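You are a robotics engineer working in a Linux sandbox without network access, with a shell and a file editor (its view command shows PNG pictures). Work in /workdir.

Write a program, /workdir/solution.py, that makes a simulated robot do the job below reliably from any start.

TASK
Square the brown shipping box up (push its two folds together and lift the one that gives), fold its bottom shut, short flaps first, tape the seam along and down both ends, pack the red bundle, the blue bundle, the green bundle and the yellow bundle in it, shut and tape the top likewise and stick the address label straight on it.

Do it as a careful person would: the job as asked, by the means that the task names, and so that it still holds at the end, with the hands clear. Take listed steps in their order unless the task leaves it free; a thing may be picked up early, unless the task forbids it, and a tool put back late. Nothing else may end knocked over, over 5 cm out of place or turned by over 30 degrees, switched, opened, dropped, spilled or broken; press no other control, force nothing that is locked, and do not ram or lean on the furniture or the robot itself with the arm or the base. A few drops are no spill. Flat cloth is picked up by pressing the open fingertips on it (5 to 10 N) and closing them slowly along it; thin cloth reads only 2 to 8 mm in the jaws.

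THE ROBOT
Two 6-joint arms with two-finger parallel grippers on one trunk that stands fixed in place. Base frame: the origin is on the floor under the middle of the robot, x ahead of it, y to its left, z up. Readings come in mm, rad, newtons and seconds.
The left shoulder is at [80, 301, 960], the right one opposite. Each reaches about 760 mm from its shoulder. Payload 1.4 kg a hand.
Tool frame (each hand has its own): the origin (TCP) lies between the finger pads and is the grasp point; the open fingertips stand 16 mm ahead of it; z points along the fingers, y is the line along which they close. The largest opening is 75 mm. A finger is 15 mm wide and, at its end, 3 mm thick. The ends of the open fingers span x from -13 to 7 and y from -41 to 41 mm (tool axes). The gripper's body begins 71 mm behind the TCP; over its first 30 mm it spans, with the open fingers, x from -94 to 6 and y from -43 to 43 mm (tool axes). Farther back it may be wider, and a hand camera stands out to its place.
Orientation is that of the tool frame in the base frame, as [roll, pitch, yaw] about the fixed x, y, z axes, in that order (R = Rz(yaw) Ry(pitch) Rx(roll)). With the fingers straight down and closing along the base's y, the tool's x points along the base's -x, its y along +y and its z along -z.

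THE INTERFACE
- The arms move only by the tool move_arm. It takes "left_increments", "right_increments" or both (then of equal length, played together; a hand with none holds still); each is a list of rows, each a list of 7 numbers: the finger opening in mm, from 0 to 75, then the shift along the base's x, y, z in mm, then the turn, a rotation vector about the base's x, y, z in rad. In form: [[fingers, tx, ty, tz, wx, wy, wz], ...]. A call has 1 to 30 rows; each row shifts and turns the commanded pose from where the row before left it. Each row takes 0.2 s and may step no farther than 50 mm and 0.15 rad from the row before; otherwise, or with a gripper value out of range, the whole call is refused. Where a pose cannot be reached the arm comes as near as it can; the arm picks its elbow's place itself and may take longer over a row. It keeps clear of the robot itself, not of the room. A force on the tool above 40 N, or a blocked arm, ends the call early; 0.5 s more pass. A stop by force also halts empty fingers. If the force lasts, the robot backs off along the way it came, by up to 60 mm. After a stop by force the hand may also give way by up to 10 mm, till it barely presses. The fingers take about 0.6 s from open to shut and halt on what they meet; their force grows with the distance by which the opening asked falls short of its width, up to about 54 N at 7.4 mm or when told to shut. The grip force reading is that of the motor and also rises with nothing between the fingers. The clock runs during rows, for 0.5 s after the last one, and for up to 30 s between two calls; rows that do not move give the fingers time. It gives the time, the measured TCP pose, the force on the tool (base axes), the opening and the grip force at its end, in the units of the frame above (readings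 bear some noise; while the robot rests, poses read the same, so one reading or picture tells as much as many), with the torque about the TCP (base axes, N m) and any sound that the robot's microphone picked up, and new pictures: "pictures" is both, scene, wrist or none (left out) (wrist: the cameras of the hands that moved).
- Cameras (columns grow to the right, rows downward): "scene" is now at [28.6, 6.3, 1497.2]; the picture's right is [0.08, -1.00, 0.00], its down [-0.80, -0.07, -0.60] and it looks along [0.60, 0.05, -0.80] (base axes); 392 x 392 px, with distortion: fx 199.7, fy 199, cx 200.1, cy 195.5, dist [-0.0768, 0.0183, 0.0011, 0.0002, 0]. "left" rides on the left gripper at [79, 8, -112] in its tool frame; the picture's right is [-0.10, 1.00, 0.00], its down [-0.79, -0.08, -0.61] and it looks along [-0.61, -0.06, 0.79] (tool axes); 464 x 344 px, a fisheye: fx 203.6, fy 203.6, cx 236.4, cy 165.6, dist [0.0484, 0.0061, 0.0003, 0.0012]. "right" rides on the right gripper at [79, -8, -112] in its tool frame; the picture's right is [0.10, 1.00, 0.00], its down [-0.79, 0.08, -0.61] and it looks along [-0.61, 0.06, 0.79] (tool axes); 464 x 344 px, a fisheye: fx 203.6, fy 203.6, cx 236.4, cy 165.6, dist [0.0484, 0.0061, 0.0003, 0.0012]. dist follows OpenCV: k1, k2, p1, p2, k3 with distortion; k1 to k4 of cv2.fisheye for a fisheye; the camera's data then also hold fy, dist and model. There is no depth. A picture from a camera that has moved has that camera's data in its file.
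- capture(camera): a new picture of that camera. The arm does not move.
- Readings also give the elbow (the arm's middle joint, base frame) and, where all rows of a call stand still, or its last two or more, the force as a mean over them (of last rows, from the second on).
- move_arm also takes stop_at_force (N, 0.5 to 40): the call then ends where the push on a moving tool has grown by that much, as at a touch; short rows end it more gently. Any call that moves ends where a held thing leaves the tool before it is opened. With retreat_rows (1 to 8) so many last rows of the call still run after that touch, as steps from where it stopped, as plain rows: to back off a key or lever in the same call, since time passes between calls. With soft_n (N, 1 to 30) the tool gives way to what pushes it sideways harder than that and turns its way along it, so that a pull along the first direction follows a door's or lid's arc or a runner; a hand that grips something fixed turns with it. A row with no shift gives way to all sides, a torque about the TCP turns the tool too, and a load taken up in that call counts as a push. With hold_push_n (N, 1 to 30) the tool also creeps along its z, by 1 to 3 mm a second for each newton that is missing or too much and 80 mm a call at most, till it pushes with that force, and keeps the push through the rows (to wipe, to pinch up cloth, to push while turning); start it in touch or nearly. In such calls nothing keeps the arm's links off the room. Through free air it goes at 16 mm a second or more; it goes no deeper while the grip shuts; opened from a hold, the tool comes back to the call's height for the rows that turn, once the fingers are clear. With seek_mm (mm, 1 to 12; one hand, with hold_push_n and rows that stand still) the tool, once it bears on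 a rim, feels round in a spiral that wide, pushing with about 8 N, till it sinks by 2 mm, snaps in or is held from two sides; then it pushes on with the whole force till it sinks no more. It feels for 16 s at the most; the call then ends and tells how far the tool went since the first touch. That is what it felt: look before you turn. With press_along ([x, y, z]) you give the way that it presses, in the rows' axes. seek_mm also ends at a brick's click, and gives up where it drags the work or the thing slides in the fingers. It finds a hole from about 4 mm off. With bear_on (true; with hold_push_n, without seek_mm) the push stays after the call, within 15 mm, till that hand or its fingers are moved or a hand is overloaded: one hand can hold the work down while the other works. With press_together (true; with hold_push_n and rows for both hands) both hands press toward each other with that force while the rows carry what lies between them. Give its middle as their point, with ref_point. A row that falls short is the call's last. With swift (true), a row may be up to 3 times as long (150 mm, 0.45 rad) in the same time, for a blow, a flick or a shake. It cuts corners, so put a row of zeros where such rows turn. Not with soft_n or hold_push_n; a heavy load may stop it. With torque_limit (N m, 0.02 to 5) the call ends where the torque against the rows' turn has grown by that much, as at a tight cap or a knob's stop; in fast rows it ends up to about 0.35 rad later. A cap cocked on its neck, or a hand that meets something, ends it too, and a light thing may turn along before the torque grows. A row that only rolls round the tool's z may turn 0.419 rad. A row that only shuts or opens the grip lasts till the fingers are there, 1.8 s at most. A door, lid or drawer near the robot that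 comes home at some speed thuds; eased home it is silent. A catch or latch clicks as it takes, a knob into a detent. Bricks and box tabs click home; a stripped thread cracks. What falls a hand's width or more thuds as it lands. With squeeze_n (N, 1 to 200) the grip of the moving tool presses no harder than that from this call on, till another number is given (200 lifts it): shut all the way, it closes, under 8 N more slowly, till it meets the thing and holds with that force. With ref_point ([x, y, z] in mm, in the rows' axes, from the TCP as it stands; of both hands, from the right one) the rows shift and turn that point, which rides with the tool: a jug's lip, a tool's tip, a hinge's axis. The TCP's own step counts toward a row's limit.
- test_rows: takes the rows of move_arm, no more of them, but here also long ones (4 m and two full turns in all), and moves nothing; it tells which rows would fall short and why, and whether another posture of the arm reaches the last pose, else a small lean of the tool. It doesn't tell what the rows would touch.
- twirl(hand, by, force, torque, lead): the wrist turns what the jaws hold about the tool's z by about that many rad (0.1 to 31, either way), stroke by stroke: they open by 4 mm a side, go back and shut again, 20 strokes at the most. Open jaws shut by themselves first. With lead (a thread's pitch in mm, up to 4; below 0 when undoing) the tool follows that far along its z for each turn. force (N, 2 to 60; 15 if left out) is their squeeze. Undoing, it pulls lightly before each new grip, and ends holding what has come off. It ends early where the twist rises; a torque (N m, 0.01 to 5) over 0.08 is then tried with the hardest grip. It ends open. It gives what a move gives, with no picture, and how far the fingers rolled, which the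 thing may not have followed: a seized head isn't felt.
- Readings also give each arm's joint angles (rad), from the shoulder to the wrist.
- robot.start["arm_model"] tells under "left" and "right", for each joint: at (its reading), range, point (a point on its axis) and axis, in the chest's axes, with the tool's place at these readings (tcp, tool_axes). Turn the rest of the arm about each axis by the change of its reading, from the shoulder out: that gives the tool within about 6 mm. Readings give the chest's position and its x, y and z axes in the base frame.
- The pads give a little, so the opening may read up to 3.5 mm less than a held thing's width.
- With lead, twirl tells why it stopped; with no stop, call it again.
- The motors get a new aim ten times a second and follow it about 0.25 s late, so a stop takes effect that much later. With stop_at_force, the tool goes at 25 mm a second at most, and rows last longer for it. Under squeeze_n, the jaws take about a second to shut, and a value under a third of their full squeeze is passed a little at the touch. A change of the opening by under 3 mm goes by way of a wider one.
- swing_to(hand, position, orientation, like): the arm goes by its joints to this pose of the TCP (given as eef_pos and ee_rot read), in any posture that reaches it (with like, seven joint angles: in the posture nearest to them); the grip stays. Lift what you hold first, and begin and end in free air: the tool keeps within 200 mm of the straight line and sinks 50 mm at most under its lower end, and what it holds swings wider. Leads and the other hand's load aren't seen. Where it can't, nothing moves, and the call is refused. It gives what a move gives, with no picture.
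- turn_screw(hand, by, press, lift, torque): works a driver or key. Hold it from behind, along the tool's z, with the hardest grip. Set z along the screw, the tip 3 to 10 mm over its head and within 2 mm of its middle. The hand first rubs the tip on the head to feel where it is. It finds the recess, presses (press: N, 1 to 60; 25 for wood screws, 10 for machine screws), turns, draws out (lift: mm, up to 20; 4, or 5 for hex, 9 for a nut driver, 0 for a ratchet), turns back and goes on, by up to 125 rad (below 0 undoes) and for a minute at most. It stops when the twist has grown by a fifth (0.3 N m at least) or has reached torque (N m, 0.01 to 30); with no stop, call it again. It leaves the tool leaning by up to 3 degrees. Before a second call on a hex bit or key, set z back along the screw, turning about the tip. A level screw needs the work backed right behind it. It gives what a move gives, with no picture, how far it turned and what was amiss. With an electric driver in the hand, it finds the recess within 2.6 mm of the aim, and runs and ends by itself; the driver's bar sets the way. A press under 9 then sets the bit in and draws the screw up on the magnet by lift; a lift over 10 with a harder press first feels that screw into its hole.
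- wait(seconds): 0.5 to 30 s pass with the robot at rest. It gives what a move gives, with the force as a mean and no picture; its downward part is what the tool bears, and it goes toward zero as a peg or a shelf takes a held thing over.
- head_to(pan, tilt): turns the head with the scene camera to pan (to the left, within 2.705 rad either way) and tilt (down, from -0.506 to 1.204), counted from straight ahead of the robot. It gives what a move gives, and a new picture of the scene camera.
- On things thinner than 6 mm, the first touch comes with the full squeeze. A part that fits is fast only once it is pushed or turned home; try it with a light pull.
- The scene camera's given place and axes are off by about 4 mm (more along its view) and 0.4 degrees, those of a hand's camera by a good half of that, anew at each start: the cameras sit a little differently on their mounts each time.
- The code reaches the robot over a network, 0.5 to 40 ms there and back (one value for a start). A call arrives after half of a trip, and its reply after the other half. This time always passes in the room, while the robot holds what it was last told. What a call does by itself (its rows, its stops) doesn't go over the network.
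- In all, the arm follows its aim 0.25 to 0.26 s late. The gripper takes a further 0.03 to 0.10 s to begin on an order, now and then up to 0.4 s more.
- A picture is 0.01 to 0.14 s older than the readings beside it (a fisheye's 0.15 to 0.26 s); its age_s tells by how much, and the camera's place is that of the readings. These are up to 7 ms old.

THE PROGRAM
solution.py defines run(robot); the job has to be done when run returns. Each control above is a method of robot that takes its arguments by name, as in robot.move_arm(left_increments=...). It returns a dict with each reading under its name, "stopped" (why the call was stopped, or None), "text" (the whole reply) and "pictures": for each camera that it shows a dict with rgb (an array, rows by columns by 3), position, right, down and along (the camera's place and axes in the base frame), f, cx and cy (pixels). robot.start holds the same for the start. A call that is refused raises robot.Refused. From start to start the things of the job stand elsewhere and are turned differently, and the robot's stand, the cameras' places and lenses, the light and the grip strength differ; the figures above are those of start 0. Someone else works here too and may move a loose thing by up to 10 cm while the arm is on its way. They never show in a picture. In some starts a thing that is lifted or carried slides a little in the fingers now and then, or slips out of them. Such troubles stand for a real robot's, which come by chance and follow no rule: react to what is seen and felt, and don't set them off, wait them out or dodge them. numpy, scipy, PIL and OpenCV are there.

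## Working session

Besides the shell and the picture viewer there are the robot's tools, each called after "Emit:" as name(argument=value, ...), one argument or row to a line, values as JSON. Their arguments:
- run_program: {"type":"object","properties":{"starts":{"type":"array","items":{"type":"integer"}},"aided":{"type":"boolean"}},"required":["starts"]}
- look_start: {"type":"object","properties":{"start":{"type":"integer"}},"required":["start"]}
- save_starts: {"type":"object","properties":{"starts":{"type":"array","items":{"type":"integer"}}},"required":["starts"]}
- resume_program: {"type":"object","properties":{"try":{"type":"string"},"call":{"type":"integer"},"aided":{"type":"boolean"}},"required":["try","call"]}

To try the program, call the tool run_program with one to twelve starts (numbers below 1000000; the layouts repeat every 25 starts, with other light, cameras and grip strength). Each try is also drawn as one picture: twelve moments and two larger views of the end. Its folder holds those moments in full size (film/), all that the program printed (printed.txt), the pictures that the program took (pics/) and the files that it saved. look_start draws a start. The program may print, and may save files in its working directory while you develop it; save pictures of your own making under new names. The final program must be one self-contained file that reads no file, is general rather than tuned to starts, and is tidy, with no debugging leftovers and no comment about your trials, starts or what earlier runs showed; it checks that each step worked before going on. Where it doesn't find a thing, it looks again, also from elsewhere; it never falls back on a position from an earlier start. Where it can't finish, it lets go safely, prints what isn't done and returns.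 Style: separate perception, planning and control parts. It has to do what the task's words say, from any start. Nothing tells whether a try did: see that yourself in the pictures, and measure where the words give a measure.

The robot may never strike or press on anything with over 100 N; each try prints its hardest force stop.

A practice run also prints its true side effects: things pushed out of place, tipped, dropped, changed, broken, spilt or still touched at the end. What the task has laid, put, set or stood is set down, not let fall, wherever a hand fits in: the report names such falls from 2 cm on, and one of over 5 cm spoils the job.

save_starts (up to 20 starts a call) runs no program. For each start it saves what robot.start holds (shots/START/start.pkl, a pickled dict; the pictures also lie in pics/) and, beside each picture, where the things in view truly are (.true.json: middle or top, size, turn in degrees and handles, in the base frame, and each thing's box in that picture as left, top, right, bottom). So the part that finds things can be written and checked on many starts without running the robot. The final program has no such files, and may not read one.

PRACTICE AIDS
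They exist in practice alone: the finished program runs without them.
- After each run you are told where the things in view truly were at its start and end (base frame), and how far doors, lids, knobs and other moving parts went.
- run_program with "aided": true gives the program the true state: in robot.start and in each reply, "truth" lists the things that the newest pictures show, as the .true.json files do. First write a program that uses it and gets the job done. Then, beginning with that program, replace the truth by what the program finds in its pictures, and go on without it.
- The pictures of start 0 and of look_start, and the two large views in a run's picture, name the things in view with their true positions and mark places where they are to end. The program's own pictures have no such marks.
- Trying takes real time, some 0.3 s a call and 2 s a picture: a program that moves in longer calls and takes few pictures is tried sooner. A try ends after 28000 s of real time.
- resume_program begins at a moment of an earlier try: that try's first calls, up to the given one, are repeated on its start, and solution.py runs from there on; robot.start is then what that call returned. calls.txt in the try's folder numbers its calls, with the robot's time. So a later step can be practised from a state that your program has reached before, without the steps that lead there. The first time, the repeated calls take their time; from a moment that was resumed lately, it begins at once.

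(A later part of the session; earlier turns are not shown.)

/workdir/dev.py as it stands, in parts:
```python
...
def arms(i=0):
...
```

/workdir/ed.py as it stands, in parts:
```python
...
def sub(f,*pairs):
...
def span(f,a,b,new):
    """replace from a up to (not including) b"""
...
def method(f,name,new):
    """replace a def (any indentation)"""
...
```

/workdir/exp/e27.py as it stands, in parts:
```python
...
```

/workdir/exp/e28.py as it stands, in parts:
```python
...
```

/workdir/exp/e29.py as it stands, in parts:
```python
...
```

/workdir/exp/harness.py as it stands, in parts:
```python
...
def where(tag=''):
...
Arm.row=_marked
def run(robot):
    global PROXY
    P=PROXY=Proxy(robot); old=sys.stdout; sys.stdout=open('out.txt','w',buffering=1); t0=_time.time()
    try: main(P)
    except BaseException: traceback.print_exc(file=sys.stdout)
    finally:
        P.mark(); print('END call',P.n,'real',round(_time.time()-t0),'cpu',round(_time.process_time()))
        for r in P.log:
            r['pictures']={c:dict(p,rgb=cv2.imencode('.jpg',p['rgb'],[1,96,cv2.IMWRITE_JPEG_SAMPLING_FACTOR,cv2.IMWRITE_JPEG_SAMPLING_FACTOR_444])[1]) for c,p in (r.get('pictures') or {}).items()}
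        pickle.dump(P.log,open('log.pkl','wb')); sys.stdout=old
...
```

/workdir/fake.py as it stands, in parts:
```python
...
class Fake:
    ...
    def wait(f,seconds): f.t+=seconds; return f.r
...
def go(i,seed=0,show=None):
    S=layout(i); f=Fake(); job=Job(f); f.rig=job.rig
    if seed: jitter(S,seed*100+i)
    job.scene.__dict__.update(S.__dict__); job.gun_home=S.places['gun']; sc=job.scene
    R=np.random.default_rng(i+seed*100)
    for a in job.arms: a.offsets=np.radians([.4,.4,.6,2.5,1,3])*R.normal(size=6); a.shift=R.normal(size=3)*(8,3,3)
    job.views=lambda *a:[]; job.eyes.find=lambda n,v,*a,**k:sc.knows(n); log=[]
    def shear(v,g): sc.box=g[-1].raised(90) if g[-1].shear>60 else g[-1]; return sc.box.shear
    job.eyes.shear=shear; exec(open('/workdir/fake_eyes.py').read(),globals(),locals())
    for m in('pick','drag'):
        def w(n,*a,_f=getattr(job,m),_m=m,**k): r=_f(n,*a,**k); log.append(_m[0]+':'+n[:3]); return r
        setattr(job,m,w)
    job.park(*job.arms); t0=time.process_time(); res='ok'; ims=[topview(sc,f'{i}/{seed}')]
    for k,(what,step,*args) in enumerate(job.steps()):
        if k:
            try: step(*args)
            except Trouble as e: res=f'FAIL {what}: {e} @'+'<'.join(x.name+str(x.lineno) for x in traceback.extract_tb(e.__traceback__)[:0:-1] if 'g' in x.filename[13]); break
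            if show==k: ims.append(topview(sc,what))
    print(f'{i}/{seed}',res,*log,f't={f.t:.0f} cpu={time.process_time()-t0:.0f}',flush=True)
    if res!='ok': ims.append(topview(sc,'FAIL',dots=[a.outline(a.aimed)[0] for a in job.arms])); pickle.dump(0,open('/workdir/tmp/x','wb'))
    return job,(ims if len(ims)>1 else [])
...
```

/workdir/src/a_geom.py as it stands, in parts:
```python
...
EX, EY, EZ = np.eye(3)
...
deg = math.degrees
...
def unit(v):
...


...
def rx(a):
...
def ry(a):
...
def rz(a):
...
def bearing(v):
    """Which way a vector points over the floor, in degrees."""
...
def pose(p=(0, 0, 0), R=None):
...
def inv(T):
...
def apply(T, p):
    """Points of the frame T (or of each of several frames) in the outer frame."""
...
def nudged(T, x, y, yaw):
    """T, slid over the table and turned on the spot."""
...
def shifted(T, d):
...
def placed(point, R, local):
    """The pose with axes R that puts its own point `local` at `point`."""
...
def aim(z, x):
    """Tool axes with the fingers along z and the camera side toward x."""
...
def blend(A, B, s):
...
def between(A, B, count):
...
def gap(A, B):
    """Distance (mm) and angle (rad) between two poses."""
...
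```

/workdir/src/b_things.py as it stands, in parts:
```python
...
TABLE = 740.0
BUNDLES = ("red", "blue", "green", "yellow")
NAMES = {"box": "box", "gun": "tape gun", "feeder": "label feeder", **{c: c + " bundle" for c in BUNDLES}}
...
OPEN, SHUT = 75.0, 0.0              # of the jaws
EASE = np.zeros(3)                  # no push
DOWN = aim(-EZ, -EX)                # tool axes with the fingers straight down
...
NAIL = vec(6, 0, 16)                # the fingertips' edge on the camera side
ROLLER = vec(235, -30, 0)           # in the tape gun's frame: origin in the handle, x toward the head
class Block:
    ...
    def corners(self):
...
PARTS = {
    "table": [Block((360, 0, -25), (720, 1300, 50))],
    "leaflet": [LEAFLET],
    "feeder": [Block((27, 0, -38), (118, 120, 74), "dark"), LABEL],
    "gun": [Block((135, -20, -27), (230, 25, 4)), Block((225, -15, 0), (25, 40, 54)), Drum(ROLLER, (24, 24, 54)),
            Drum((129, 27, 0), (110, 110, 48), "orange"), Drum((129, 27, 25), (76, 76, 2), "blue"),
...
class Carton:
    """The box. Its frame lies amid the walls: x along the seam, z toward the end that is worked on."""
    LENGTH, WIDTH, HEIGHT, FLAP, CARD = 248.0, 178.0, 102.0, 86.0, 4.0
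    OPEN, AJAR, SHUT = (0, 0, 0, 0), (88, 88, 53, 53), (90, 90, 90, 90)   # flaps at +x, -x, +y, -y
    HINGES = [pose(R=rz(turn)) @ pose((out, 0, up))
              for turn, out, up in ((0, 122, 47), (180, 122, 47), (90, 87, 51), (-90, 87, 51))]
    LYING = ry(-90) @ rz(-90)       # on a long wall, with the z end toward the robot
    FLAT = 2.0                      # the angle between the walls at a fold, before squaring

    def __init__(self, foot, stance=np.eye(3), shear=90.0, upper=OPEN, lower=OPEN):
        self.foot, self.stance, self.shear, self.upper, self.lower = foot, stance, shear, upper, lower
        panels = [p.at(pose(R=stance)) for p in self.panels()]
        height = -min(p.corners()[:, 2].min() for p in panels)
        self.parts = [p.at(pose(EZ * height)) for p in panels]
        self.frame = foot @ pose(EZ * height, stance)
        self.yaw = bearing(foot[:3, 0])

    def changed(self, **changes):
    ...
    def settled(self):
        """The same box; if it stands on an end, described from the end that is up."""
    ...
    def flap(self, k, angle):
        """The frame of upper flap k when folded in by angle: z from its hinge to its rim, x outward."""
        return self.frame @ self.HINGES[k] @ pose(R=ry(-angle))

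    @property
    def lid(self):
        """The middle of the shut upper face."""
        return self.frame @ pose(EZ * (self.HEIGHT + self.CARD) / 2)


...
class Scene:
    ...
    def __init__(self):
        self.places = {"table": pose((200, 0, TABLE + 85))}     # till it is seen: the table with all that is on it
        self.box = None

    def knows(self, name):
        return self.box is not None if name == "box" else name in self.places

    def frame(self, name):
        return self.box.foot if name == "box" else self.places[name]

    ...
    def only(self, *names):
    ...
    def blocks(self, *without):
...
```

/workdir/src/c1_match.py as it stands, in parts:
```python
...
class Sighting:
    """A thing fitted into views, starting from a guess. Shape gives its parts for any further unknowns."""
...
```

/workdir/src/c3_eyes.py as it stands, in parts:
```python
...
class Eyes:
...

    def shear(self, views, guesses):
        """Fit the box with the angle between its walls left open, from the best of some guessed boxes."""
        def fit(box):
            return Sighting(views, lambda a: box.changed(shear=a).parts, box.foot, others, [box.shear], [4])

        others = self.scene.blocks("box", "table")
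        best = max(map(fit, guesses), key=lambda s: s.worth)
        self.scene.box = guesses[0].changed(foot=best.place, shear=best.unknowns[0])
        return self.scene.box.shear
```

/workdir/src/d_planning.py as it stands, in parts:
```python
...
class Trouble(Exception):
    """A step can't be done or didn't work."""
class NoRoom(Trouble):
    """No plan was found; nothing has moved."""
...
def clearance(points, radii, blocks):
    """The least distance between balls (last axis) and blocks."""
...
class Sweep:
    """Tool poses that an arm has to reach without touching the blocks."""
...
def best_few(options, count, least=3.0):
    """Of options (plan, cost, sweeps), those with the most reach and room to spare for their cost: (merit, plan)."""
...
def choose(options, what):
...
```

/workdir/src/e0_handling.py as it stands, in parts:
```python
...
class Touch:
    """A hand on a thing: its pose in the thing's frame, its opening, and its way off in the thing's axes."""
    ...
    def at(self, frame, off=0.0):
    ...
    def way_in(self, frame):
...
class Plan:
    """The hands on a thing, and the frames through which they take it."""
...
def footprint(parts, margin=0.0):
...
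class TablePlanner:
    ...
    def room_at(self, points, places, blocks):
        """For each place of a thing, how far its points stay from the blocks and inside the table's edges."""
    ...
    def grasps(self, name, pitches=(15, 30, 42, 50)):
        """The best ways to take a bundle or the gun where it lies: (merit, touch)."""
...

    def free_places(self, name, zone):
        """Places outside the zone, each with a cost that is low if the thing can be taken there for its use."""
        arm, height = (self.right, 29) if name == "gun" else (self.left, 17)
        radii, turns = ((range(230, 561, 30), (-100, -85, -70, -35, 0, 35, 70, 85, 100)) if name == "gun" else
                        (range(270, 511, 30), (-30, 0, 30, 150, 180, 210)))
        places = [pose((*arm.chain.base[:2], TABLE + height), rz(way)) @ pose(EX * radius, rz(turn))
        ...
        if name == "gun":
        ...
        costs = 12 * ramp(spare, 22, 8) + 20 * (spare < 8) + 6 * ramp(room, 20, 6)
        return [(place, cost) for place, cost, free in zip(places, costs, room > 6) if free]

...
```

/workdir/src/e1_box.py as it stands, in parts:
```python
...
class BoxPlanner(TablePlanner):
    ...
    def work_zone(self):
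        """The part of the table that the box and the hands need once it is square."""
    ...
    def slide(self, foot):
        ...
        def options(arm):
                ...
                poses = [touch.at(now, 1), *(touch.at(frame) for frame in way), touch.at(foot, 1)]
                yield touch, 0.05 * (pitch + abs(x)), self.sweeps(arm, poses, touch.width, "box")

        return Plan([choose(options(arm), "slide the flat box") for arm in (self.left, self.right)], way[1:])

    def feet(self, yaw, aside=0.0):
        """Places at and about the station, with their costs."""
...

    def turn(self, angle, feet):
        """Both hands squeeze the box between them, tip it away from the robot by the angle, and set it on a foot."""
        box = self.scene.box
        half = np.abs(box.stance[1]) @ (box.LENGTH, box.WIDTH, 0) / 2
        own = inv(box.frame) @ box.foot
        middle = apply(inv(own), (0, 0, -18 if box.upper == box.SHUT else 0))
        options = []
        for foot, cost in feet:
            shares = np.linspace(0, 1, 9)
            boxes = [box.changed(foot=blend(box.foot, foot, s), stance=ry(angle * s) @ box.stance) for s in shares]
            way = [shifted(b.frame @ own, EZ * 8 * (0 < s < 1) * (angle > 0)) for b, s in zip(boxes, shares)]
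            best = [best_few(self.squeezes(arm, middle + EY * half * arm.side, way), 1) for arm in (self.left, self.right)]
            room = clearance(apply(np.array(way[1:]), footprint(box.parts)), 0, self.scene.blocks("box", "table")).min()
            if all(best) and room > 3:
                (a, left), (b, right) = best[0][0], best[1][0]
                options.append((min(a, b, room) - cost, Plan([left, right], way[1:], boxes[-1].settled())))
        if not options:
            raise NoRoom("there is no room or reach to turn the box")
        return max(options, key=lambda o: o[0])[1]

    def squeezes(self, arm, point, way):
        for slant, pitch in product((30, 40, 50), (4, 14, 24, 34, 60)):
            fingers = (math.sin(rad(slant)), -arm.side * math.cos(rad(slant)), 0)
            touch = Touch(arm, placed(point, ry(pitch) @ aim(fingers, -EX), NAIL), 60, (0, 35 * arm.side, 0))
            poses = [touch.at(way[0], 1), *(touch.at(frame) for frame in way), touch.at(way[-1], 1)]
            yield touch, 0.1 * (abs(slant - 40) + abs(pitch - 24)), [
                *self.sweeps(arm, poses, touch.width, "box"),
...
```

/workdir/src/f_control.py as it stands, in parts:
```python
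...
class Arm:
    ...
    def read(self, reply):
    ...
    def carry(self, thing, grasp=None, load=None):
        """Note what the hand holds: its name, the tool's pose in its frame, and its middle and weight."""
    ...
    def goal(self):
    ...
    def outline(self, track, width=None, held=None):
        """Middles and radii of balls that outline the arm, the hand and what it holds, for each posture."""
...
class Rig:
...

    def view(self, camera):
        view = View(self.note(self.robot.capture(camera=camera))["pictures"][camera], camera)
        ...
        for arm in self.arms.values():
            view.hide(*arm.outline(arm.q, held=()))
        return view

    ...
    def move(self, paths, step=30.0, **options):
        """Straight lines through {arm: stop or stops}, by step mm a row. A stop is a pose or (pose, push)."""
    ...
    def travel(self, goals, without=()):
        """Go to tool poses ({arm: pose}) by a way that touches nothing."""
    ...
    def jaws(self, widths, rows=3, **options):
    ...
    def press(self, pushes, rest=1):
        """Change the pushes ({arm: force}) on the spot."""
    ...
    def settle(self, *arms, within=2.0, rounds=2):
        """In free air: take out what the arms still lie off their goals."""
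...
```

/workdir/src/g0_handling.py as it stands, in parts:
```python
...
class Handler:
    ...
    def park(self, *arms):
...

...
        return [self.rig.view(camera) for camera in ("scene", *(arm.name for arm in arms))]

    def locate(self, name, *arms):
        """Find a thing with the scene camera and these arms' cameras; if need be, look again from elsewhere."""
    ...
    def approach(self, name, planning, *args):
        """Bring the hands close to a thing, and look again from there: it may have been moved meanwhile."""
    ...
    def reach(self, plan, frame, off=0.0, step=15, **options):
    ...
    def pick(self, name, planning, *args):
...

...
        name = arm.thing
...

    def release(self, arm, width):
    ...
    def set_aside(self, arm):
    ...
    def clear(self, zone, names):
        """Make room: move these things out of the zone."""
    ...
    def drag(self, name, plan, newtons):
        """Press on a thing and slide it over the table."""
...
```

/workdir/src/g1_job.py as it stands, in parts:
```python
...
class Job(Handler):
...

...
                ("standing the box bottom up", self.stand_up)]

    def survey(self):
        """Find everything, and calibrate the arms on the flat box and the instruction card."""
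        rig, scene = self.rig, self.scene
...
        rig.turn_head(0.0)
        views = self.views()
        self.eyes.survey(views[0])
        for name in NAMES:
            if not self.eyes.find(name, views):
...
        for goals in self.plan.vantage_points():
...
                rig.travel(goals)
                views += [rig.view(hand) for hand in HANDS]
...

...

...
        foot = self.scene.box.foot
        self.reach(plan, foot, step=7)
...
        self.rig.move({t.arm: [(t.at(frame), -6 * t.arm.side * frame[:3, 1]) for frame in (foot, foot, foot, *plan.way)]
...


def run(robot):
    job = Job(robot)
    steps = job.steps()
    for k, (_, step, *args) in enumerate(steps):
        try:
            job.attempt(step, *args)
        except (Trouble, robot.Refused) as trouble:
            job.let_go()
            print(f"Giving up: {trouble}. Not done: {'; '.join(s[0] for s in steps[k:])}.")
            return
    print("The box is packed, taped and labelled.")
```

```bash
cd /workdir && for f in 23 24 26; do grep -v 'def info\|print(\|devrig\|^def main' exp/e$f.py | cut -c1-260; echo; done; grep -v 'devrig\|^def main' exp/e27.py exp/e28.py exp/e29.py -h | cut -c1-260
```

```text
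    C=pose((441,31,929),rz(-25)); c=C[:3,3]; s=-C[:3,0]
    hold=pose((40,0,-6),aim((.17,0,-.98),EX))
    def at(a,h,th,F=(0,0)): return gun(c,s,a,h,th)@hold, s*F[0]+EZ*F[1]
    g.move({L:(L.goal,vec(0,0,0))},rest=4); g.move({L:shifted(L.goal,(0,0,30))},rest=3); info('let go'); L.grip=75
    TL=C@placed((0,72,0),rz(-75)@ry(-55)@DOWN,(6,0,16))
    g.move({L:[shifted(TL,(0,0,30)),TL,(TL,vec(0,0,-11))]},15,rest=4); where()
    for a in (-10,50,110): g.move({R:at(a,12,np.interp(a,[-65,110],[55,42]),(0,-5))},8,rest=1); info(str(a))
    def arc(p): p=rad(p); return at(124+12*math.sin(p),12*math.cos(p),40,(-5*math.sin(p),-5*math.cos(p)))
    g.move({R:[arc(p) for p in (0,30,60,90)]},6,rest=2); info('edge')
    g.move({R:at(136,-30,40,(-5,0))},6,rest=2); info('30')
    g.move({R:at(136,-65,40,(-5,0))},6,rest=2); info('65')
    for th in (50,58,66,74):
        g.move({R:at(124+max(12,-14*math.cos(rad(th))+25*math.sin(rad(th))),-65,th,(-5,0))},6,rest=2); info('th%d'%th)
    g.move({R:[at(145,-65,74),at(175,-70,74)]},6,rest=2); info('off')

    C=pose((441,31,929),rz(-25)); c=C[:3,3]; s=-C[:3,0]
    hold=pose((40,0,-6),aim((.17,0,-.98),EX))
    def at(a,h,th,F=(0,0)): return gun(c,s,a,h,th)@hold, s*F[0]+EZ*F[1]
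    g.move({R:[at(120,14,40,(0,-2)),at(135,14,40),at(155,10,40),at(150,-14,40)]},8,rest=2); info('edge')
    g.move({R:[at(136,-14,40),at(136,-14,40,(-5,0))]},6,rest=3); info('in')
    g.move({R:at(136,-40,40,(-5,0))},6,rest=2); info('40')
    g.move({R:at(136,-65,40,(-5,0))},6,rest=2); info('65')
    for th in (50,58,66,74):
        g.move({R:at(124+max(12,-14*math.cos(rad(th))+25*math.sin(rad(th))),-65,th,(-5,0))},6,rest=2); info('th%d'%th)
    g.move({R:[at(145,-65,74),at(175,-70,74)]},6,rest=2); info('off')
    g.move({L:(L.goal,vec(0,0,0))},rest=4); g.move({L:shifted(L.goal,(0,40,40))})
    g.swing({R:pose((360,-340,900),rz(58))@hold,L:pose((200,200,930),rz(-45)@ry(-55)@DOWN)}); snap('end','scene','left')

    C=pose((441,31,929),rz(-25)); c=C[:3,3]; s=-C[:3,0]
    hold=pose((40,0,-6),aim((.17,0,-.98),EX))
    def at(a,h,th,F=(0,0)): return gun(c,s,a,h,th)@hold, s*F[0]+EZ*F[1]
    def go(tag,*stops,step=6):
    go('down',at(131,-52,40,(-4.5,0))); go('ease',at(131,-52,40,(-1.5,0)))
    for th in range(45,91,5):
        roll=106*math.sin(rad(th))+57*math.cos(rad(th))-55-6
        if go(f'th {th}',at(119+max(12,-14*math.cos(rad(th))+25*math.sin(rad(th))),-min(roll,58),th,(-1.5,0))): break
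    else:
        for a in range(160,300,15):
            if go(f'a {a}',at(a,-50,90)): break
    snap('cut'); g.move({R:[at(200,-50,60),shifted(at(200,-30,60)[0],(0,-130,0))]}); snap('away')

    hold=pose((40,0,-6),aim((.17,0,-.98),EX)); G=pose((520,-400,769),rz(55))
    g.move({L:(L.goal,vec(0,0,0))},rest=4); g.move({L:shifted(L.goal,(0,40,40))}); g.swing({L:pose((350,330,1000),ry(-30)@DOWN)})
    g.move({R:shifted(R.goal,(60,-180,20))})
    g.swing({R:pose((300,-480,900),rz(45))@hold})
    G=pose((345,-355,769),rz(52))
    g.move({R:[shifted(G,(0,0,110))@hold,shifted(G,(0,0,20))@hold]}); g.move({R:G@hold},8); R.load=None; g.jaws({R:0}); g.jaws({R:55}); g.move({R:R.goal@pose((0,0,-100))}); snap('down'); gunpose(P)
    F=pose((435,-470,815)); T=F@pose((-52,-10,0),rz(20)@ry(15)@aim(EX,EY)); R.grip=24; R.push_point=TIP
    g.swing({R:shifted(T@pose((0,0,-50)),(0,0,70))}); g.move({R:T@pose((0,0,-40))}); g.settle(R); snap('before','right'); near(15)
    g.move({R:T},8,rest=2); g.settle(R); where(); snap('at','right'); tell('address label'); near(15)
    g.jaws({R:0},rows=5); where(); snap('shut','right'); tell('address label')
    for d in ((-5,0,8),(-15,0,25),(-25,0,50),(-30,0,100)):
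        g.move({R:shifted(T,d)},6,rest=2); where(); snap(str(d),'right'); tell('address label')
    snap('end')
    C=pose((442.5,30,929),rz(-24))
    def at(p,h,x=-25): return C@pose((x-30,-55,h),rz(45)@ry(p)@aim(EX,EY))
    p=next(p for p in range(18,60,3) if R.posture(at(p,12))[1]<1); print('pitch',p)
    def info(t): where(); snap(t,'left'); tell('address label'); near()
    g.move({R:shifted(R.goal,(0,0,130))})
    g.swing({R:at(p,110),L:C@pose((10,60,25),rz(-70)@ry(-55)@DOWN)}); g.move({R:at(p,90)}); g.settle(R); info('above')
    for h in (60,35,14):
        g.move({R:at(p,h,-25+(105-math.sqrt(105**2-h*h)))},5,rest=2); info(f'h{h}')
    g.jaws({R:8},rows=4); info('open')
    g.move({R:shifted(R.goal,-C[:3,0]*20)},5,rest=2); info('back')
    g.move({R:shifted(R.goal,-C[:3,0]*30)},5,rest=2); info('back')
    g.move({R:shifted(R.goal,(0,0,50))},10,rest=2); info('up'); snap('end')
    B=pose((427,10,929),rz(1))
    def info(t): where(); snap(t,'left'); tell('address label')
    g.move({L:shifted(L.goal,(0,10,30))}); L.grip=40
    Rl=rz(-65)@ry(-40)@DOWN
    def at(x,h,y=0): return placed(apply(B,(x,y,h)),B[:3,:3]@Rl,TIP)
    L.grip=20
    g.move({L:at(30,30)},rest=2); g.move({L:(at(30,2),vec(0,0,-1))},6); g.move({L:(at(30,2),vec(0,0,-9))},rest=5); info('pressed')
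    g.jaws({R:8},rows=4); info('open')
    d=-unit(R.goal[:3,2]*(1,1,0))
    for k in range(4):
        g.move({R:shifted(R.goal,d*12)},4,rest=2); info('back')
    g.move({R:shifted(R.goal,d*30+(0,0,40))},10,rest=2); info('up')
    g.move({L:(at(30,2),vec(0,0,0))},rest=4); g.move({L:at(30,30)}); info('free')
    g.move({R:shifted(R.goal,(0,-150,0))})
    for x in (0,-35):
        g.move({L:at(x,25)}); g.move({L:at(x,2)},6); g.move({L:(at(x,2),vec(0,0,-9))},rest=5); g.move({L:(at(x,2),vec(0,0,0))},rest=3);  g.move({L:at(x,30)}); info(f'pressed {x}')
    snap('end')
```

```bash
cd /workdir && cat > src/e2_top.py <<'E'
# ============================================================================
# Planning: flaps, tape, packing and the label
# ============================================================================
def folding(box, k, angle, turn=0.0, aside=0.0):
    """Shut fingers on the outside of flap k, in the frame of the box's foot."""
    pitch = np.interp(angle, (0, 90, 135, 150), (60, 42, 25, 19)) if k < 2 else np.interp(angle, (0, 90), (60, 50))
    axes = box.HINGES[k][:3, :3] @ rz(180 + turn) @ ry(-pitch) @ DOWN
    return placed(apply(box.flap(k, angle), (2, aside, 66)), axes, (np.interp(angle, (30, 50), (-13, 6)), 0, 16))


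def pinching(box, angle):
    """The left hand's jaws on the near end of the left long flap."""
    return box.flap(2, angle) @ pose(R=rz(-90)) @ pose((-103, 0, 60), ry(-66) @ DOWN)


def rolling(box, along_seam, height, tilt):
    """The tape gun, with its roller that far toward the robot from the lid's middle, and that high over it."""
    return placed(apply(box.lid, (-along_seam, 0, height)), ry(tilt) @ rx(90), ROLLER)


def laying(box, height):
    """The label's frame as it was in the jaws at the feeder, when they are that high and its far end is on the lid."""
    ahead = 105 - math.sqrt(105 ** 2 - min(height, 55) ** 2)
    return placed(apply(box.lid, (ahead - 50, -42, height)), ry(4), LABEL_GRIP * EX)


LABEL_GRIP = -49.0                  # where the jaws take the label, from its middle


class Planner(BoxPlanner):
    SLOTS = ((42, 12, 0), (-30, -5, 0), (42, 12, 1), (-30, -5, 1))      # a bundle's y in the box, its tilt, its layer

    def flaps(self, pair, starts, ends):
        """Each hand folds one flap of a pair in, from a start angle to an end angle."""
        box = self.scene.box

        def options(arm, k, start, end):
            for turn in (0, 15, 28):
                manner = (turn * arm.side, -32 if k == 0 else 0)
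                touch = Touch(arm, folding(box, k, start, *manner), SHUT, box.flap(k, start)[:3, 0] * 25)
                poses = [box.foot @ folding(box, k, a, *manner) for a in np.linspace(start, end, 6)]
                yield (touch, manner), 0.2 * abs(turn - 15 * (k > 1)), self.sweeps(
                    arm, [touch.at(box.foot, 1), *poses], SHUT, "box", *self.scene.packed)

        chosen = [choose(options(*each), "fold the flaps") for each in zip((self.left, self.right), pair, starts, ends)]
        return Plan([touch for touch, _ in chosen], result=[manner for _, manner in chosen])

    def pinch(self):
        local = pinching(self.scene.box, self.scene.box.upper[2])
        return Plan([Touch(self.left, local, 34, -55 * local[:3, 2])])

    def hold(self, beside=False):
        """The left hand holds both long flaps down at their near end, or just the box, beside the seam."""
        point, axes = ((0, 72, 0), rz(-75) @ ry(-55)) if beside else ((-70, 0, 0), rz(-25) @ ry(-42))
        return Plan([Touch(self.left, self.scene.box.lid @ placed(point, axes @ DOWN, NAIL), OPEN,
                           (0, 0, 30 if beside else 70))])

    def lowering(self, grasp):
        """Options for taking the next bundle down into the box: tool poses in the frame of the box's foot."""
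        y, tilt, layer = self.SLOTS[len(self.scene.packed)]
        foot, inside = self.scene.box.foot, self.scene.only("box", *self.scene.packed)
        for x, pitch, lean in product((32, 42), (0, -8), (0, 12, 22)):
            axes = rx(tilt) @ ry(-pitch) @ rz(0 if grasp[0, 0] < 0 else 180)
            height = 8 + 34 * layer - (PARTS["red"][0].corners() @ axes[2]).min()
            down = pose((x, y, height), axes) @ grasp
            top = pose(down[:3, 3] + (0, -0.4 * y, 200 - 34 * layer), ry(-lean) @ down[:3, :3])
            way = between(top, down, 5)
            poses = [foot @ T for T in way]
            yield way, 0.1 * lean - 0.4 * pitch, [
                Sweep(self.left, poses, 50, inside, allow=12),
                Sweep(self.left, poses[:-1], 45, inside, [PARTS["red"][0].at(inv(grasp))], allow=10)]

    def take_for_packing(self, name):
        return choose(((Plan([touch]), cost - merit, sweeps) for merit, touch in self.grasps(name, (18, 26))
                       for _, cost, sweeps in self.lowering(touch.local)), f"pack the {NAMES[name]}")

    def packing_feet(self):
        nearest = max(425, self.scene.places["table"][0, 3] + 105)
        return [(pose((nearest, y, TABLE), rz(yaw)), 0.1 * abs(y - 90) + 0.4 * abs(yaw + 25))
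                for y, yaw in ((90, -25), (90, -15), (60, -25), (60, -15), (30, -15), (30, 0))]

    def gun_returns(self, home):
        return [(nudged(home, x, y, 0), 0.3 * math.hypot(x, y)) for x, y in product((-18, 0, 18), (-22, 0, 22))
                if self.room_at(footprint(PARTS["gun"]), [nudged(home, x, y, 0)], self.scene.blocks("gun", "table")) > 6]

    def take_label(self):
        box, feeder = self.scene.box, self.scene.frame("feeder")
        options = []
        for turn, pitch, side in product((0, 10, 20, 30, 40), (15, 22), (1, -1)):
            local = pose((LABEL_GRIP, -0.5 * turn, 0), ry(pitch) @ rz(turn) @ aim(EX, side * EY))
            touch = Touch(self.right, local, 26, -40 * local[:3, 2])
            peel = touch.way_in(feeder) + [shifted(touch.at(feeder), (-30, 0, 100))]
            lay = [box.foot @ laying(box, h) @ local for h in (90, 50, 14)]
            options.append((Plan([touch]), 0.15 * turn + 0.5 * pitch, [
                *self.sweeps(self.right, peel, touch.width, "feeder"),
                Sweep(self.right, lay + [shifted(lay[-1], -45 * box.foot[:3, 0])], 8, self.scene.blocks(), allow=18)]))
        return choose(options, "take the label and lay it on the box")

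    def smoothing(self, x, y=0.0):
        """The left hand's fingertips on the label."""
        return Touch(self.left, self.scene.box.lid @ placed((x, y - 42, 0), rz(-65) @ ry(-40) @ DOWN, NAIL), 24, (0, 0, 30))


E
python3 - <<'E'
exec(open('/workdir/ed.py').read())
sub('b_','''        self.frame = foot @ pose(EZ * height, stance)
''','''        self.middle = pose(EZ * height, stance)
        self.lid = self.middle @ pose(EZ * (self.HEIGHT + self.CARD) / 2)      # the middle of the shut upper face
''','''        return self.frame @ self.HINGES[k] @ pose(R=ry(-angle))

    @property
    def lid(self):
        """The middle of the shut upper face."""
        return self.frame @ pose(EZ * (self.HEIGHT + self.CARD) / 2)
''','''        return self.middle @ self.HINGES[k] @ pose(R=ry(-angle))
''','''"""The box. Its frame lies amid the walls: x along the seam, z toward the end that is worked on."""''',
'''"""The box, in the frame of its foot on the table. Its middle has x along the seam, z toward the upper flaps."""''',
'''        self.box = None
''','''        self.box, self.packed = None, {}                        # packed things lie in the frame of the box's foot
''','''else name in self.places''','''else name in self.places or name in self.packed''',
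'''        return self.box.foot if name == "box" else self.places[name]''','''        if name in self.packed:
            return self.box.foot @ self.packed[name]
        return self.box.foot if name == "box" else self.places[name]''')
sub('e2_',', "box", *self.scene.packed)\n\n        chosen',', "box")\n\n        chosen')
method('e1_','turn','''
    def turn(self, angle, feet):
        """Both hands squeeze the box between them, tip it away from the robot by the angle, and set it on a foot."""
        box, options = self.scene.box, []
        half = np.abs(box.stance[1]) @ (box.LENGTH, box.WIDTH, 0) / 2
        middle = apply(box.middle, (0, 0, 18 * ((box.lower == box.SHUT) * 2 - (box.upper == box.SHUT))))
        for foot, cost in feet:
            boxes = [box.changed(foot=blend(box.foot, foot, s), stance=ry(angle * s) @ box.stance)
                     for s in np.linspace(0, 1, 7)]
            resting = [b.foot @ b.middle @ inv(box.middle) for b in boxes]
            way = [box.foot, *(shifted(frame, EZ * 28 * (angle > 0)) for frame in resting), resting[-1]]
            best = [best_few(self.squeezes(arm, middle + EY * half * arm.side, way), 1) for arm in (self.left, self.right)]
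            room = clearance(apply(np.array(way[2:]), footprint(box.parts)), 0, self.scene.blocks("box", "table")).min()
            if all(best) and room > 3:
                (a, left), (b, right) = best[0][0], best[1][0]
                options.append((min(a, b, room) - cost, Plan([left, right], way[1:], boxes[-1].settled())))
        if not options:
            raise NoRoom("there is no room or reach to turn the box")
        return max(options, key=lambda o: o[0])[1]
''')
sub('e1_','product((30, 40, 50), (4, 14, 24, 34, 60))','product((20, 28, 36, 44), (4, 10, 15, 19, 23, 27, 33, 42, 60))','(0, 35 * arm.side, 0))','(0, 30 * arm.side, 0))','NAIL), 60,','NAIL), 66,',
'''*(touch.at(frame) for frame in way), touch.at(way[-1], 1)]
            yield touch, 0.1 * (abs(slant - 40)''','''*(touch.at(frame) for frame in way), touch.at(way[-1], 0.5)]
            yield touch, 0.1 * (abs(slant - 34)''')
sub('f_','def view(self, camera):','def view(self, camera, show_held=False):','arm.outline(arm.q, held=())','arm.outline(arm.q, held=() if show_held else None)')
sub('c3_','''    def shear(self''','''    def stance(self, views, guesses):
        """Which of some guessed boxes is there."""
        others = self.scene.blocks("box", "table")
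        sightings = [Sighting(views, lambda: box.parts, box.foot, others) for box in guesses]
        best = int(np.argmax([s.worth for s in sightings]))
        self.scene.box = guesses[best].changed(foot=sightings[best].place)
        return best

    @staticmethod
    def grasp(arm, views):
        """The tool's pose in the frame of what it holds, which may have slid between the pads."""
        pads = pose(R=rx(90))
        parts = [part.at(inv(pads)) for part in arm.held]
        sighting = Sighting(views, lambda: parts, arm.pose @ pads)
        return arm.grasp @ pads @ inv(sighting.place) @ arm.pose if sighting.worth > 0.4 else arm.grasp

    def packed(self, name, views, place):
        """Whether a bundle shows in the box, near the place."""
        sighting = Sighting(views, lambda: PARTS[name], place)
        local = inv(self.scene.box.foot) @ sighting.place
        if sighting.worth > 0.25 and (np.abs(local[:2, 3]) < (100, 70)).all():
            self.scene.packed[name] = local
        return name in self.scene.packed

    def shear(self''')
sub('g0_','''    def views(self, *arms):
        return [self.rig.view(camera) for''','''    def views(self, *arms, show_held=False):
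        return [self.rig.view(camera, show_held) for''','''    def put(self, arm, place):''','''    def check_grasp(self, arm):
        grasp = self.eyes.grasp(arm, self.views(arm, show_held=True))
        if np.greater(gap(grasp, arm.grasp), (4, 0.03)).any():
            arm.carry(arm.thing, grasp, self.GRIPPED[arm.thing][1:])

    def put(self, arm, place):''')
span('g1_','    def stand_up','def run(','''    def stand_up(self):
        self.clear(self.plan.work_zone(), self.loose)
        self.tip(90, self.plan.feet(0))

    def turn_over(self):
        """Two quarter turns bring the taped bottom down."""
        self.clear(self.plan.work_zone(), self.loose)
        while self.scene.box.lower != Carton.SHUT:
            first = self.scene.box.stance[2, 2] > 0.5
            try:
                self.tip(90, self.plan.feet(0) if first else self.plan.packing_feet())
            except NoRoom:
                self.tip(0, self.plan.feet(0)[:1])
                self.tip(90, self.plan.feet(0))

    def tip(self, angle, feet):
        """Squeeze the box between the hands, turn it and set it down."""
        plan = self.approach("box", self.plan.turn, angle, feet)
        before = self.scene.box
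        self.reach(plan, before.foot, step=7)
        for arm in self.arms:
            arm.push_point = NAIL
        for way in ([before.foot], plan.way):
            self.rig.move({t.arm: [(t.at(frame), -7 * t.arm.side * frame[:3, 1]) for frame in way]
                           for t in plan.touches}, 15, rest=2)
        self.rig.press({arm: EASE for arm in self.arms}, rest=2)
        self.scene.box = plan.result
        self.reach(plan, plan.way[-1], 1)
        if angle and self.eyes.stance(self.views(*self.arms), [plan.result, before.changed(foot=feet[0][0])]):
            raise Trouble("the box didn't turn with the hands")

    def fold(self, plan, pair, angles, newtons, step=12, rest=2):
        """Take each hand with its flap through a row of angles, pushing so hard at each."""
        box = self.scene.box
        self.rig.move({arm: [(box.foot @ folding(box, k, a, *manner), -n * (box.foot @ box.flap(k, a))[:3, 0])
                             for a, n in zip(*rows)]
                       for arm, k, manner, *rows in zip(self.arms, pair, plan.result, angles, newtons)}, step, rest=rest)

    def flap_angle(self, arm, k):
        """How far a flap is folded in, going by the fingertips on it."""
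        out, _, up = apply(inv(self.scene.box.foot @ self.scene.box.flap(k, 0)) @ arm.pose, NAIL)
        return deg(math.atan2(-out, up))

    def fold_short_flaps(self):
        """Crease the short flaps, and tuck a long flap over them while the right hand keeps its flap down."""
        self.locate("box")
        across = self.plan.feet(-90)[0][0]
        if np.greater(gap(self.scene.box.foot, across), (40, 0.2)).any():
            self.swing(across)
        pair, limit, firmly = (1, 0), (103 if self.scene.packed else 152), (7 if self.scene.packed else 3.5)
        plan = self.approach("box", self.plan.flaps, pair, (-8, -8), (152, limit))
        self.left.push_point = self.right.push_point = NAIL
        angles = np.arange(2, 153, 10)
        newtons = np.interp(angles, (0, 55), (0, 3.5))
        self.fold(plan, pair, (angles, np.minimum(angles, limit)), (newtons, np.where(angles > limit, firmly, newtons)))
        self.rig.wait(4)
        reached = [self.flap_angle(arm, k) for arm, k in zip(self.arms, pair)]
        angles = np.arange(140, 50, -12)
        self.fold(plan, pair, (angles, np.clip(angles, 100, limit)), (0 * angles, 0 * angles + firmly / 2), 15, 0)
        self.scene.box = self.scene.box.changed(upper=(88, 88, 0, 0))
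        if reached[0] < 132 or reached[1] < 88:
            raise Trouble(f"the short flaps folded only to {reached[0]:.0f} and {reached[1]:.0f} degrees")
        self.swing(self.plan.feet(-25)[0][0], tuck=60)

    def swing(self, foot, tuck=0):
        """Pinch the left long flap, fold it in if asked, and turn the box by it."""
        rig, left, right = self.rig, self.left, self.right
        plan = self.approach("box", self.plan.pinch)
        box = self.scene.box
        self.reach(plan, box.foot, rest=1)
        rig.jaws({left: SHUT}, rows=4)
        if not 1 < left.width < 8:
            raise Trouble(f"the jaws shut to {left.width:.0f} mm on the long flap")
        angle = max(tuck, box.upper[2])
        rig.move({left: [box.foot @ pinching(box, a) for a in np.linspace(box.upper[2], angle, 6)]}, 12, rest=1)
        if not right.idle:
            rig.move({right: [(right.goal, EASE), shifted(right.goal, box.foot[:3, :3] @ (20, -10, 40)),
                              shifted(right.goal, box.foot[:3, :3] @ (150, -10, 50))]}, 20)
        rig.move({left: [frame @ pinching(box, angle) for frame in between(box.foot, foot, 8)]}, 20, rest=2)
        self.scene.box = box.changed(foot=foot, upper=(*box.upper[:2], max(0.6 * tuck, box.upper[2]), box.upper[3]))
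        rig.move({left: [foot @ pinching(box, a) for a in np.linspace(angle, self.scene.box.upper[2], 4)]}, 20)
        rig.jaws({left: 34})
        rig.move({left: left.goal @ pose(EZ * -55)})

    def fold_long_flaps(self):
        pair, rests = (2, 3), self.scene.box.upper[2:]
        plan = self.approach("box", self.plan.flaps, pair, [rest - 8 for rest in rests], (90, 90))
        self.left.push_point = self.right.push_point = NAIL
        self.fold(plan, pair, [np.linspace(rest, 90, 10) for rest in rests], [np.linspace(0, 7, 10)] * 2)
        self.rig.wait(4)
        reached = min(self.flap_angle(arm, k) for arm, k in zip(self.arms, pair))
        self.fold(plan, pair, [range(80, 20, -10)] * 2, [(2, 1, 0, 0, 0, 0)] * 2, 15, 0)
        self.scene.box = self.scene.box.changed(upper=(88, 88, 0.6 * reached, 0.6 * reached))
        if reached < 78:
            raise Trouble(f"the long flaps folded only to {reached:.0f} degrees")

    def take_gun(self):
        """Take the gun the way round that taping needs; turn it on the table first if that is out of reach."""
        for zone in (self.plan.work_zone(), []):
            with suppress(NoRoom):
                return self.pick("gun", self.plan.take_gun)
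            with suppress(NoRoom):
                self.shift("gun", zone, for_use=True)
        return self.pick("gun", self.plan.take_gun)

    def hold_down(self, plan, newtons):
        self.left.push_point = NAIL
        touch, foot = plan.touches[0], self.scene.box.foot
        ajar = self.scene.box.upper != Carton.SHUT
        self.rig.move({self.left: [touch.at(foot, 0.65), (touch.at(foot, 0.35), -EZ * 6 * ajar),
                                   (touch.at(foot), -EZ * 10 * ajar), (touch.at(foot), -EZ * newtons)]}, 8, rest=2)
        self.scene.box = self.scene.box.changed(upper=Carton.SHUT)

    def roll(self, *stops, step=7):
        """Take the roller through stops (along the seam, height, tilt, push along, push down); tell what was heard."""
        box, arm = self.scene.box, self.right
        self.rig.heard, arm.push_point = "", apply(inv(arm.grasp), ROLLER)
        self.rig.move({arm: [(box.foot @ rolling(box, *stop) @ arm.grasp, -ahead * box.foot[:3, 0] - down * EZ)
                             for *stop, ahead, down in stops]}, step, rest=2)
        return self.rig.heard

    def tape(self):
        """Lay one strip up the far end, along the seam and down the near end."""
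        rig, left, right = self.rig, self.left, self.right
        self.locate("box")
        if np.greater(gap(self.scene.box.foot, self.plan.feet(-25)[0][0]), (30, 0.15)).any():
            self.swing(self.plan.feet(-25)[0][0])
        self.take_gun()
        rig.travel({right: self.scene.box.foot @ shifted(rolling(self.scene.box, -170, 20, 80), (0, -60, 0)) @ right.grasp})
        self.hold_down(self.approach("box", self.plan.hold), 15)
        self.locate("box", left)
        self.check_grasp(right)
        self.roll((-165, 10, 85, 0, 0), (-160, -57, 85, 0, 0), step=20)
        rig.settle(right)
        for push in (4.5, 6, 7.5):
            self.roll((-136, -57, 85, 0, 0), (-136, -57, 85, push, 0))
            if "rip" in self.roll((-136, -4, 85, push, 0)):
                break
            self.roll((-150, -4, 85, 0, 0), (-150, -57, 85, 0, 0))
        else:
            raise Trouble("the tape doesn't take hold on the box's end")
        self.roll((-138, 0, 85, 0, 0), (-140, 30, 70, 0, 0), (-110, 32, 58, 0, 0), step=12)
        self.roll((-110, 12, 55, 0, 0), (-110, 12, 55, 0, 5), (-55, 12, 55, 0, 5))
        beside = self.plan.hold(beside=True)
        rig.move({left: [(left.goal, EASE), shifted(left.goal, EZ * 30), beside.touches[0].at(self.scene.box.foot, 1)]}, 20)
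        self.hold_down(beside, 17)
        self.roll((110, 12, 42, 0, 5), (120, 14, 40, 0, 2), (135, 14, 40, 0, 0), (155, 10, 40, 0, 0), (150, -14, 40, 0, 0))
        self.roll((136, -14, 40, 0, 0), (136, -14, 40, -5, 0))
        self.roll((136, -60, 40, -5, 0), (136, -60, 40, 0, 0))
        rig.heard = ""
        rig.move({right: [shifted(right.goal, self.scene.box.foot[:3, :3] @ way) for way in ((-35, 0, 5), (-45, -140, 25))]}, 15)
        parted = "snap" in rig.heard
        rig.move({left: [(left.goal, EASE), shifted(left.goal, (0, 30, 50))]}, 20)
        print("parted", parted)

    def put_gun_aside(self):
        if self.right.thing:
            self.park(self.left)
            self.set_aside(self.right)

    def put_gun_back(self):
        self.put_gun_aside()
        self.locate("box")
        if not self.plan.gun_returns(self.gun_home):
            self.tip(0, self.plan.feet(0, aside=70))
        plan = self.pick("gun", lambda: self.plan.move("gun", self.plan.gun_returns(self.gun_home)))
        self.put(self.right, plan.way[0])
        self.locate("gun", self.right)
        if np.greater(gap(self.scene.frame("gun"), self.gun_home), (40, 0.2)).any():
            raise Trouble("the tape gun isn't back in its place")

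    def pack(self, name):
        rig, arm = self.rig, self.left
        self.park(*self.arms)
        self.locate("box")
        place = self.plan.packing_feet()[0][0]
        if np.greater(gap(self.scene.box.foot, place), (35, 0.2)).any():
            self.swing(place)
        for _ in range(5):
            with suppress(NoRoom):
                self.pick(name, self.plan.take_for_packing, name)
                break
            self.shift(name, [], for_use=True)
        else:
            raise Trouble(f"the {NAMES[name]} can't be taken so that it fits into the box")
        rig.travel({arm: self.scene.box.foot @ choose(self.plan.lowering(arm.grasp), "lower the bundle")[0]})
        self.check_grasp(arm)
        self.locate("box", arm)
        way = [self.scene.box.foot @ T for T in choose(self.plan.lowering(arm.grasp), "lower the bundle")]
        rig.move({arm: way[0]})
        rig.settle(arm)
        rig.move({arm: way[1:-1]}, 20, rest=1)
        rig.settle(arm, rounds=1)
        rig.move({arm: shifted(way[-1], -EZ)}, 10, rest=2)
        place = arm.pose @ inv(arm.grasp)
        self.release(arm, arm.width + 10)
        rig.move({arm: way[-2::-1]}, 20, rest=1)
        if not self.eyes.packed(name, [rig.view(arm.name)], pose(place[:3, 3], rz(bearing(place[:3, 0])))):
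            raise Trouble(f"the {NAMES[name]} doesn't show in the box")
        self.loose.remove(name)

    def label(self):
        """Peel the label off, lay its far end on the lid, hold it there while the jaws slide off, and press it on."""
        rig, left, right = self.rig, self.left, self.right
        self.park(*self.arms)
        self.locate("box")
        try:
            self.plan.take_label()
        except NoRoom:
            self.tip(0, self.plan.feet(5))
        plan = self.approach("feeder", self.plan.take_label)
        touch, feeder = plan.touches[0], self.scene.frame("feeder")
        self.reach(plan, feeder, step=8, rest=1)
        rig.settle(right)
        rig.jaws({right: SHUT}, rows=5)
        rig.move({right: [feeder @ shifted(touch.local, way) for way in ((-5, 0, 8), (-25, 0, 50), (-30, 0, 110))]}, 7)
        box = self.scene.box
        rig.travel({right: box.foot @ laying(box, 100) @ touch.local, left: self.plan.smoothing(30, 110).at(box.foot, 2)})
        self.locate("box", left)
        box = self.scene.box
        rig.move({right: box.foot @ laying(box, 85) @ touch.local})
        rig.settle(right)
        rig.move({right: [box.foot @ laying(box, h) @ touch.local for h in (60, 45, 30, 14)]}, 5, rest=2)
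        self.smooth(30, lift=False)
        rig.jaws({right: 8}, rows=4)
        back = -unit(right.goal[:3, 2] * (1, 1, 0))
        rig.move({right: shifted(right.goal, 48 * back)}, 4, rest=1)
        rig.move({right: shifted(right.goal, 20 * back + 50 * EZ)}, 12)
        self.park(right)
        for x in (0, -32):
            self.smooth(x)
        rig.move({left: [(left.goal, EASE), shifted(left.goal, EZ * 50)]}, 15)
        self.park(left)

    def smooth(self, x, lift=True):
        arm, touch, foot = self.left, self.plan.smoothing(x), self.scene.box.foot
        arm.grip, arm.push_point = touch.width, NAIL
        self.rig.move({arm: [(arm.goal, EASE), shifted(arm.goal, EZ * 25 * lift), touch.at(foot, 1)]}, 15)
        self.rig.move({arm: [touch.at(foot), (touch.at(foot), -9 * EZ)]}, 6, rest=4)


''')
method('g1_','steps','''
    def steps(self):
        def shutting(end):
            return [(f"folding the {end}'s short flaps", self.fold_short_flaps),
                    (f"folding the {end}'s long flaps", self.fold_long_flaps),
                    (f"taping the {end}", self.tape)]

        return [("looking the table over", self.survey),
                ("making room", self.make_room),
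                ("squaring the box up", self.square),
                ("standing the box bottom up", self.stand_up),
                *shutting("bottom"),
                ("putting the tape gun aside", self.put_gun_aside),
                ("turning the box over", self.turn_over),
                *((f"packing the {NAMES[name]}", self.pack, name) for name in BUNDLES),
                *shutting("top"),
                ("putting the tape gun back", self.put_gun_back),
                ("sticking the label on", self.label)]
''')
method('g0_','shift','''
    def shift(self, name, zone, for_use=False):
        """Take a bundle or the gun out of the zone, or at least nearer."""
        self.locate(name)
        if name == "gun" or self.plan.grasps(name):
            plan = self.pick(name, lambda: self.plan.move(name, self.plan.free_places(name, zone, for_use)))
            self.put(plan.arms[0], plan.way[0])
        else:
            self.drag(name, self.approach(name, self.plan.rake, name, zone), 5)
''')
sub('e0_','def free_places(self, name, zone):','def free_places(self, name, zone, for_use=False):','zip(places, costs, room > 6) if free]','zip(places, costs, room > 6) if free and not (for_use and cost > 20)]')
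open('/workdir/fake_eyes.py','w').write('''
job.eyes.stance=lambda v,g:0; job.eyes.grasp=lambda a,v:a.grasp
job.eyes.packed=lambda n,v,p,sc=sc:sc.packed.update({n:inv(sc.box.foot)@p}) or True
''')
E
python3 fake.py 0 1 2 3 4 5 6 7 8 9 10 11 12 13 14 2>&1 | grep -v parted | tail -18
```

```text
1/0 FAIL folding the bottom's short flaps: the left arm can't reach [ 572.  178. 1010.] @approach72<swing166<fold_short_flaps161 p:gun d:box t=116 cpu=8
0/0 FAIL folding the bottom's short flaps: the left arm can't reach [ 532.  178. 1010.] @approach72<swing166<fold_short_flaps161 p:gun p:red d:box t=133 cpu=9
3/0 FAIL folding the bottom's short flaps: the left arm can't reach [ 535.  178. 1010.] @approach72<swing166<fold_short_flaps161 p:gun d:box t=117 cpu=7
2/0 FAIL folding the bottom's short flaps: the left arm can't reach [ 522.  178. 1010.] @approach72<swing166<fold_short_flaps161 p:gun p:blu p:gre d:box t=148 cpu=11
4/0 FAIL standing the box bottom up: there is no room or reach to turn the box @approach68<tip116<stand_up101 p:gun d:box t=80 cpu=7
5/0 FAIL folding the bottom's short flaps: the left arm can't reach [ 522.  178. 1010.] @approach72<swing166<fold_short_flaps161 p:gun p:gre d:box t=132 cpu=10
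7/0 FAIL folding the bottom's short flaps: the left arm can't reach [ 522.  178. 1010.] @approach72<swing166<fold_short_flaps161 p:gun d:box t=113 cpu=8
6/0 FAIL taping the bottom: there is no room or reach to take the tape gun @approach68<pick86<take_gun202<tape226 p:gun p:red p:yel d:box p:gun p:gun t=217 cpu=24
8/0 FAIL folding the bottom's short flaps: the left arm can't reach [ 522.  178. 1010.] @approach72<swing166<fold_short_flaps161 p:gun p:red p:gre d:box t=152 cpu=12
10/0 FAIL standing the box bottom up: there is no room or reach to turn the box @approach68<tip116<stand_up101 p:gun d:box t=77 cpu=8
9/0 FAIL folding the bottom's short flaps: the left arm can't reach [ 535.  178. 1010.] @approach72<swing166<fold_short_flaps161 p:gun d:box t=117 cpu=9
11/0 FAIL folding the bottom's short flaps: the left arm can't reach [ 522.  178. 1010.] @approach72<swing166<fold_short_flaps161 p:red d:gre d:box t=130 cpu=5
12/0 FAIL standing the box bottom up: there is no room or reach to turn the box @approach68<tip116<stand_up101 p:gun p:red p:gre d:box t=115 cpu=12
14/0 FAIL folding the bottom's short flaps: the left arm can't reach [ 522.  178. 1010.] @approach72<swing166<fold_short_flaps161 p:gun d:box t=116 cpu=7
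13/0 FAIL taping the bottom: there is no room or reach to take the tape gun @approach68<pick86<take_gun202<tape226 p:gun d:box p:gun p:gun t=179 cpu=18
```

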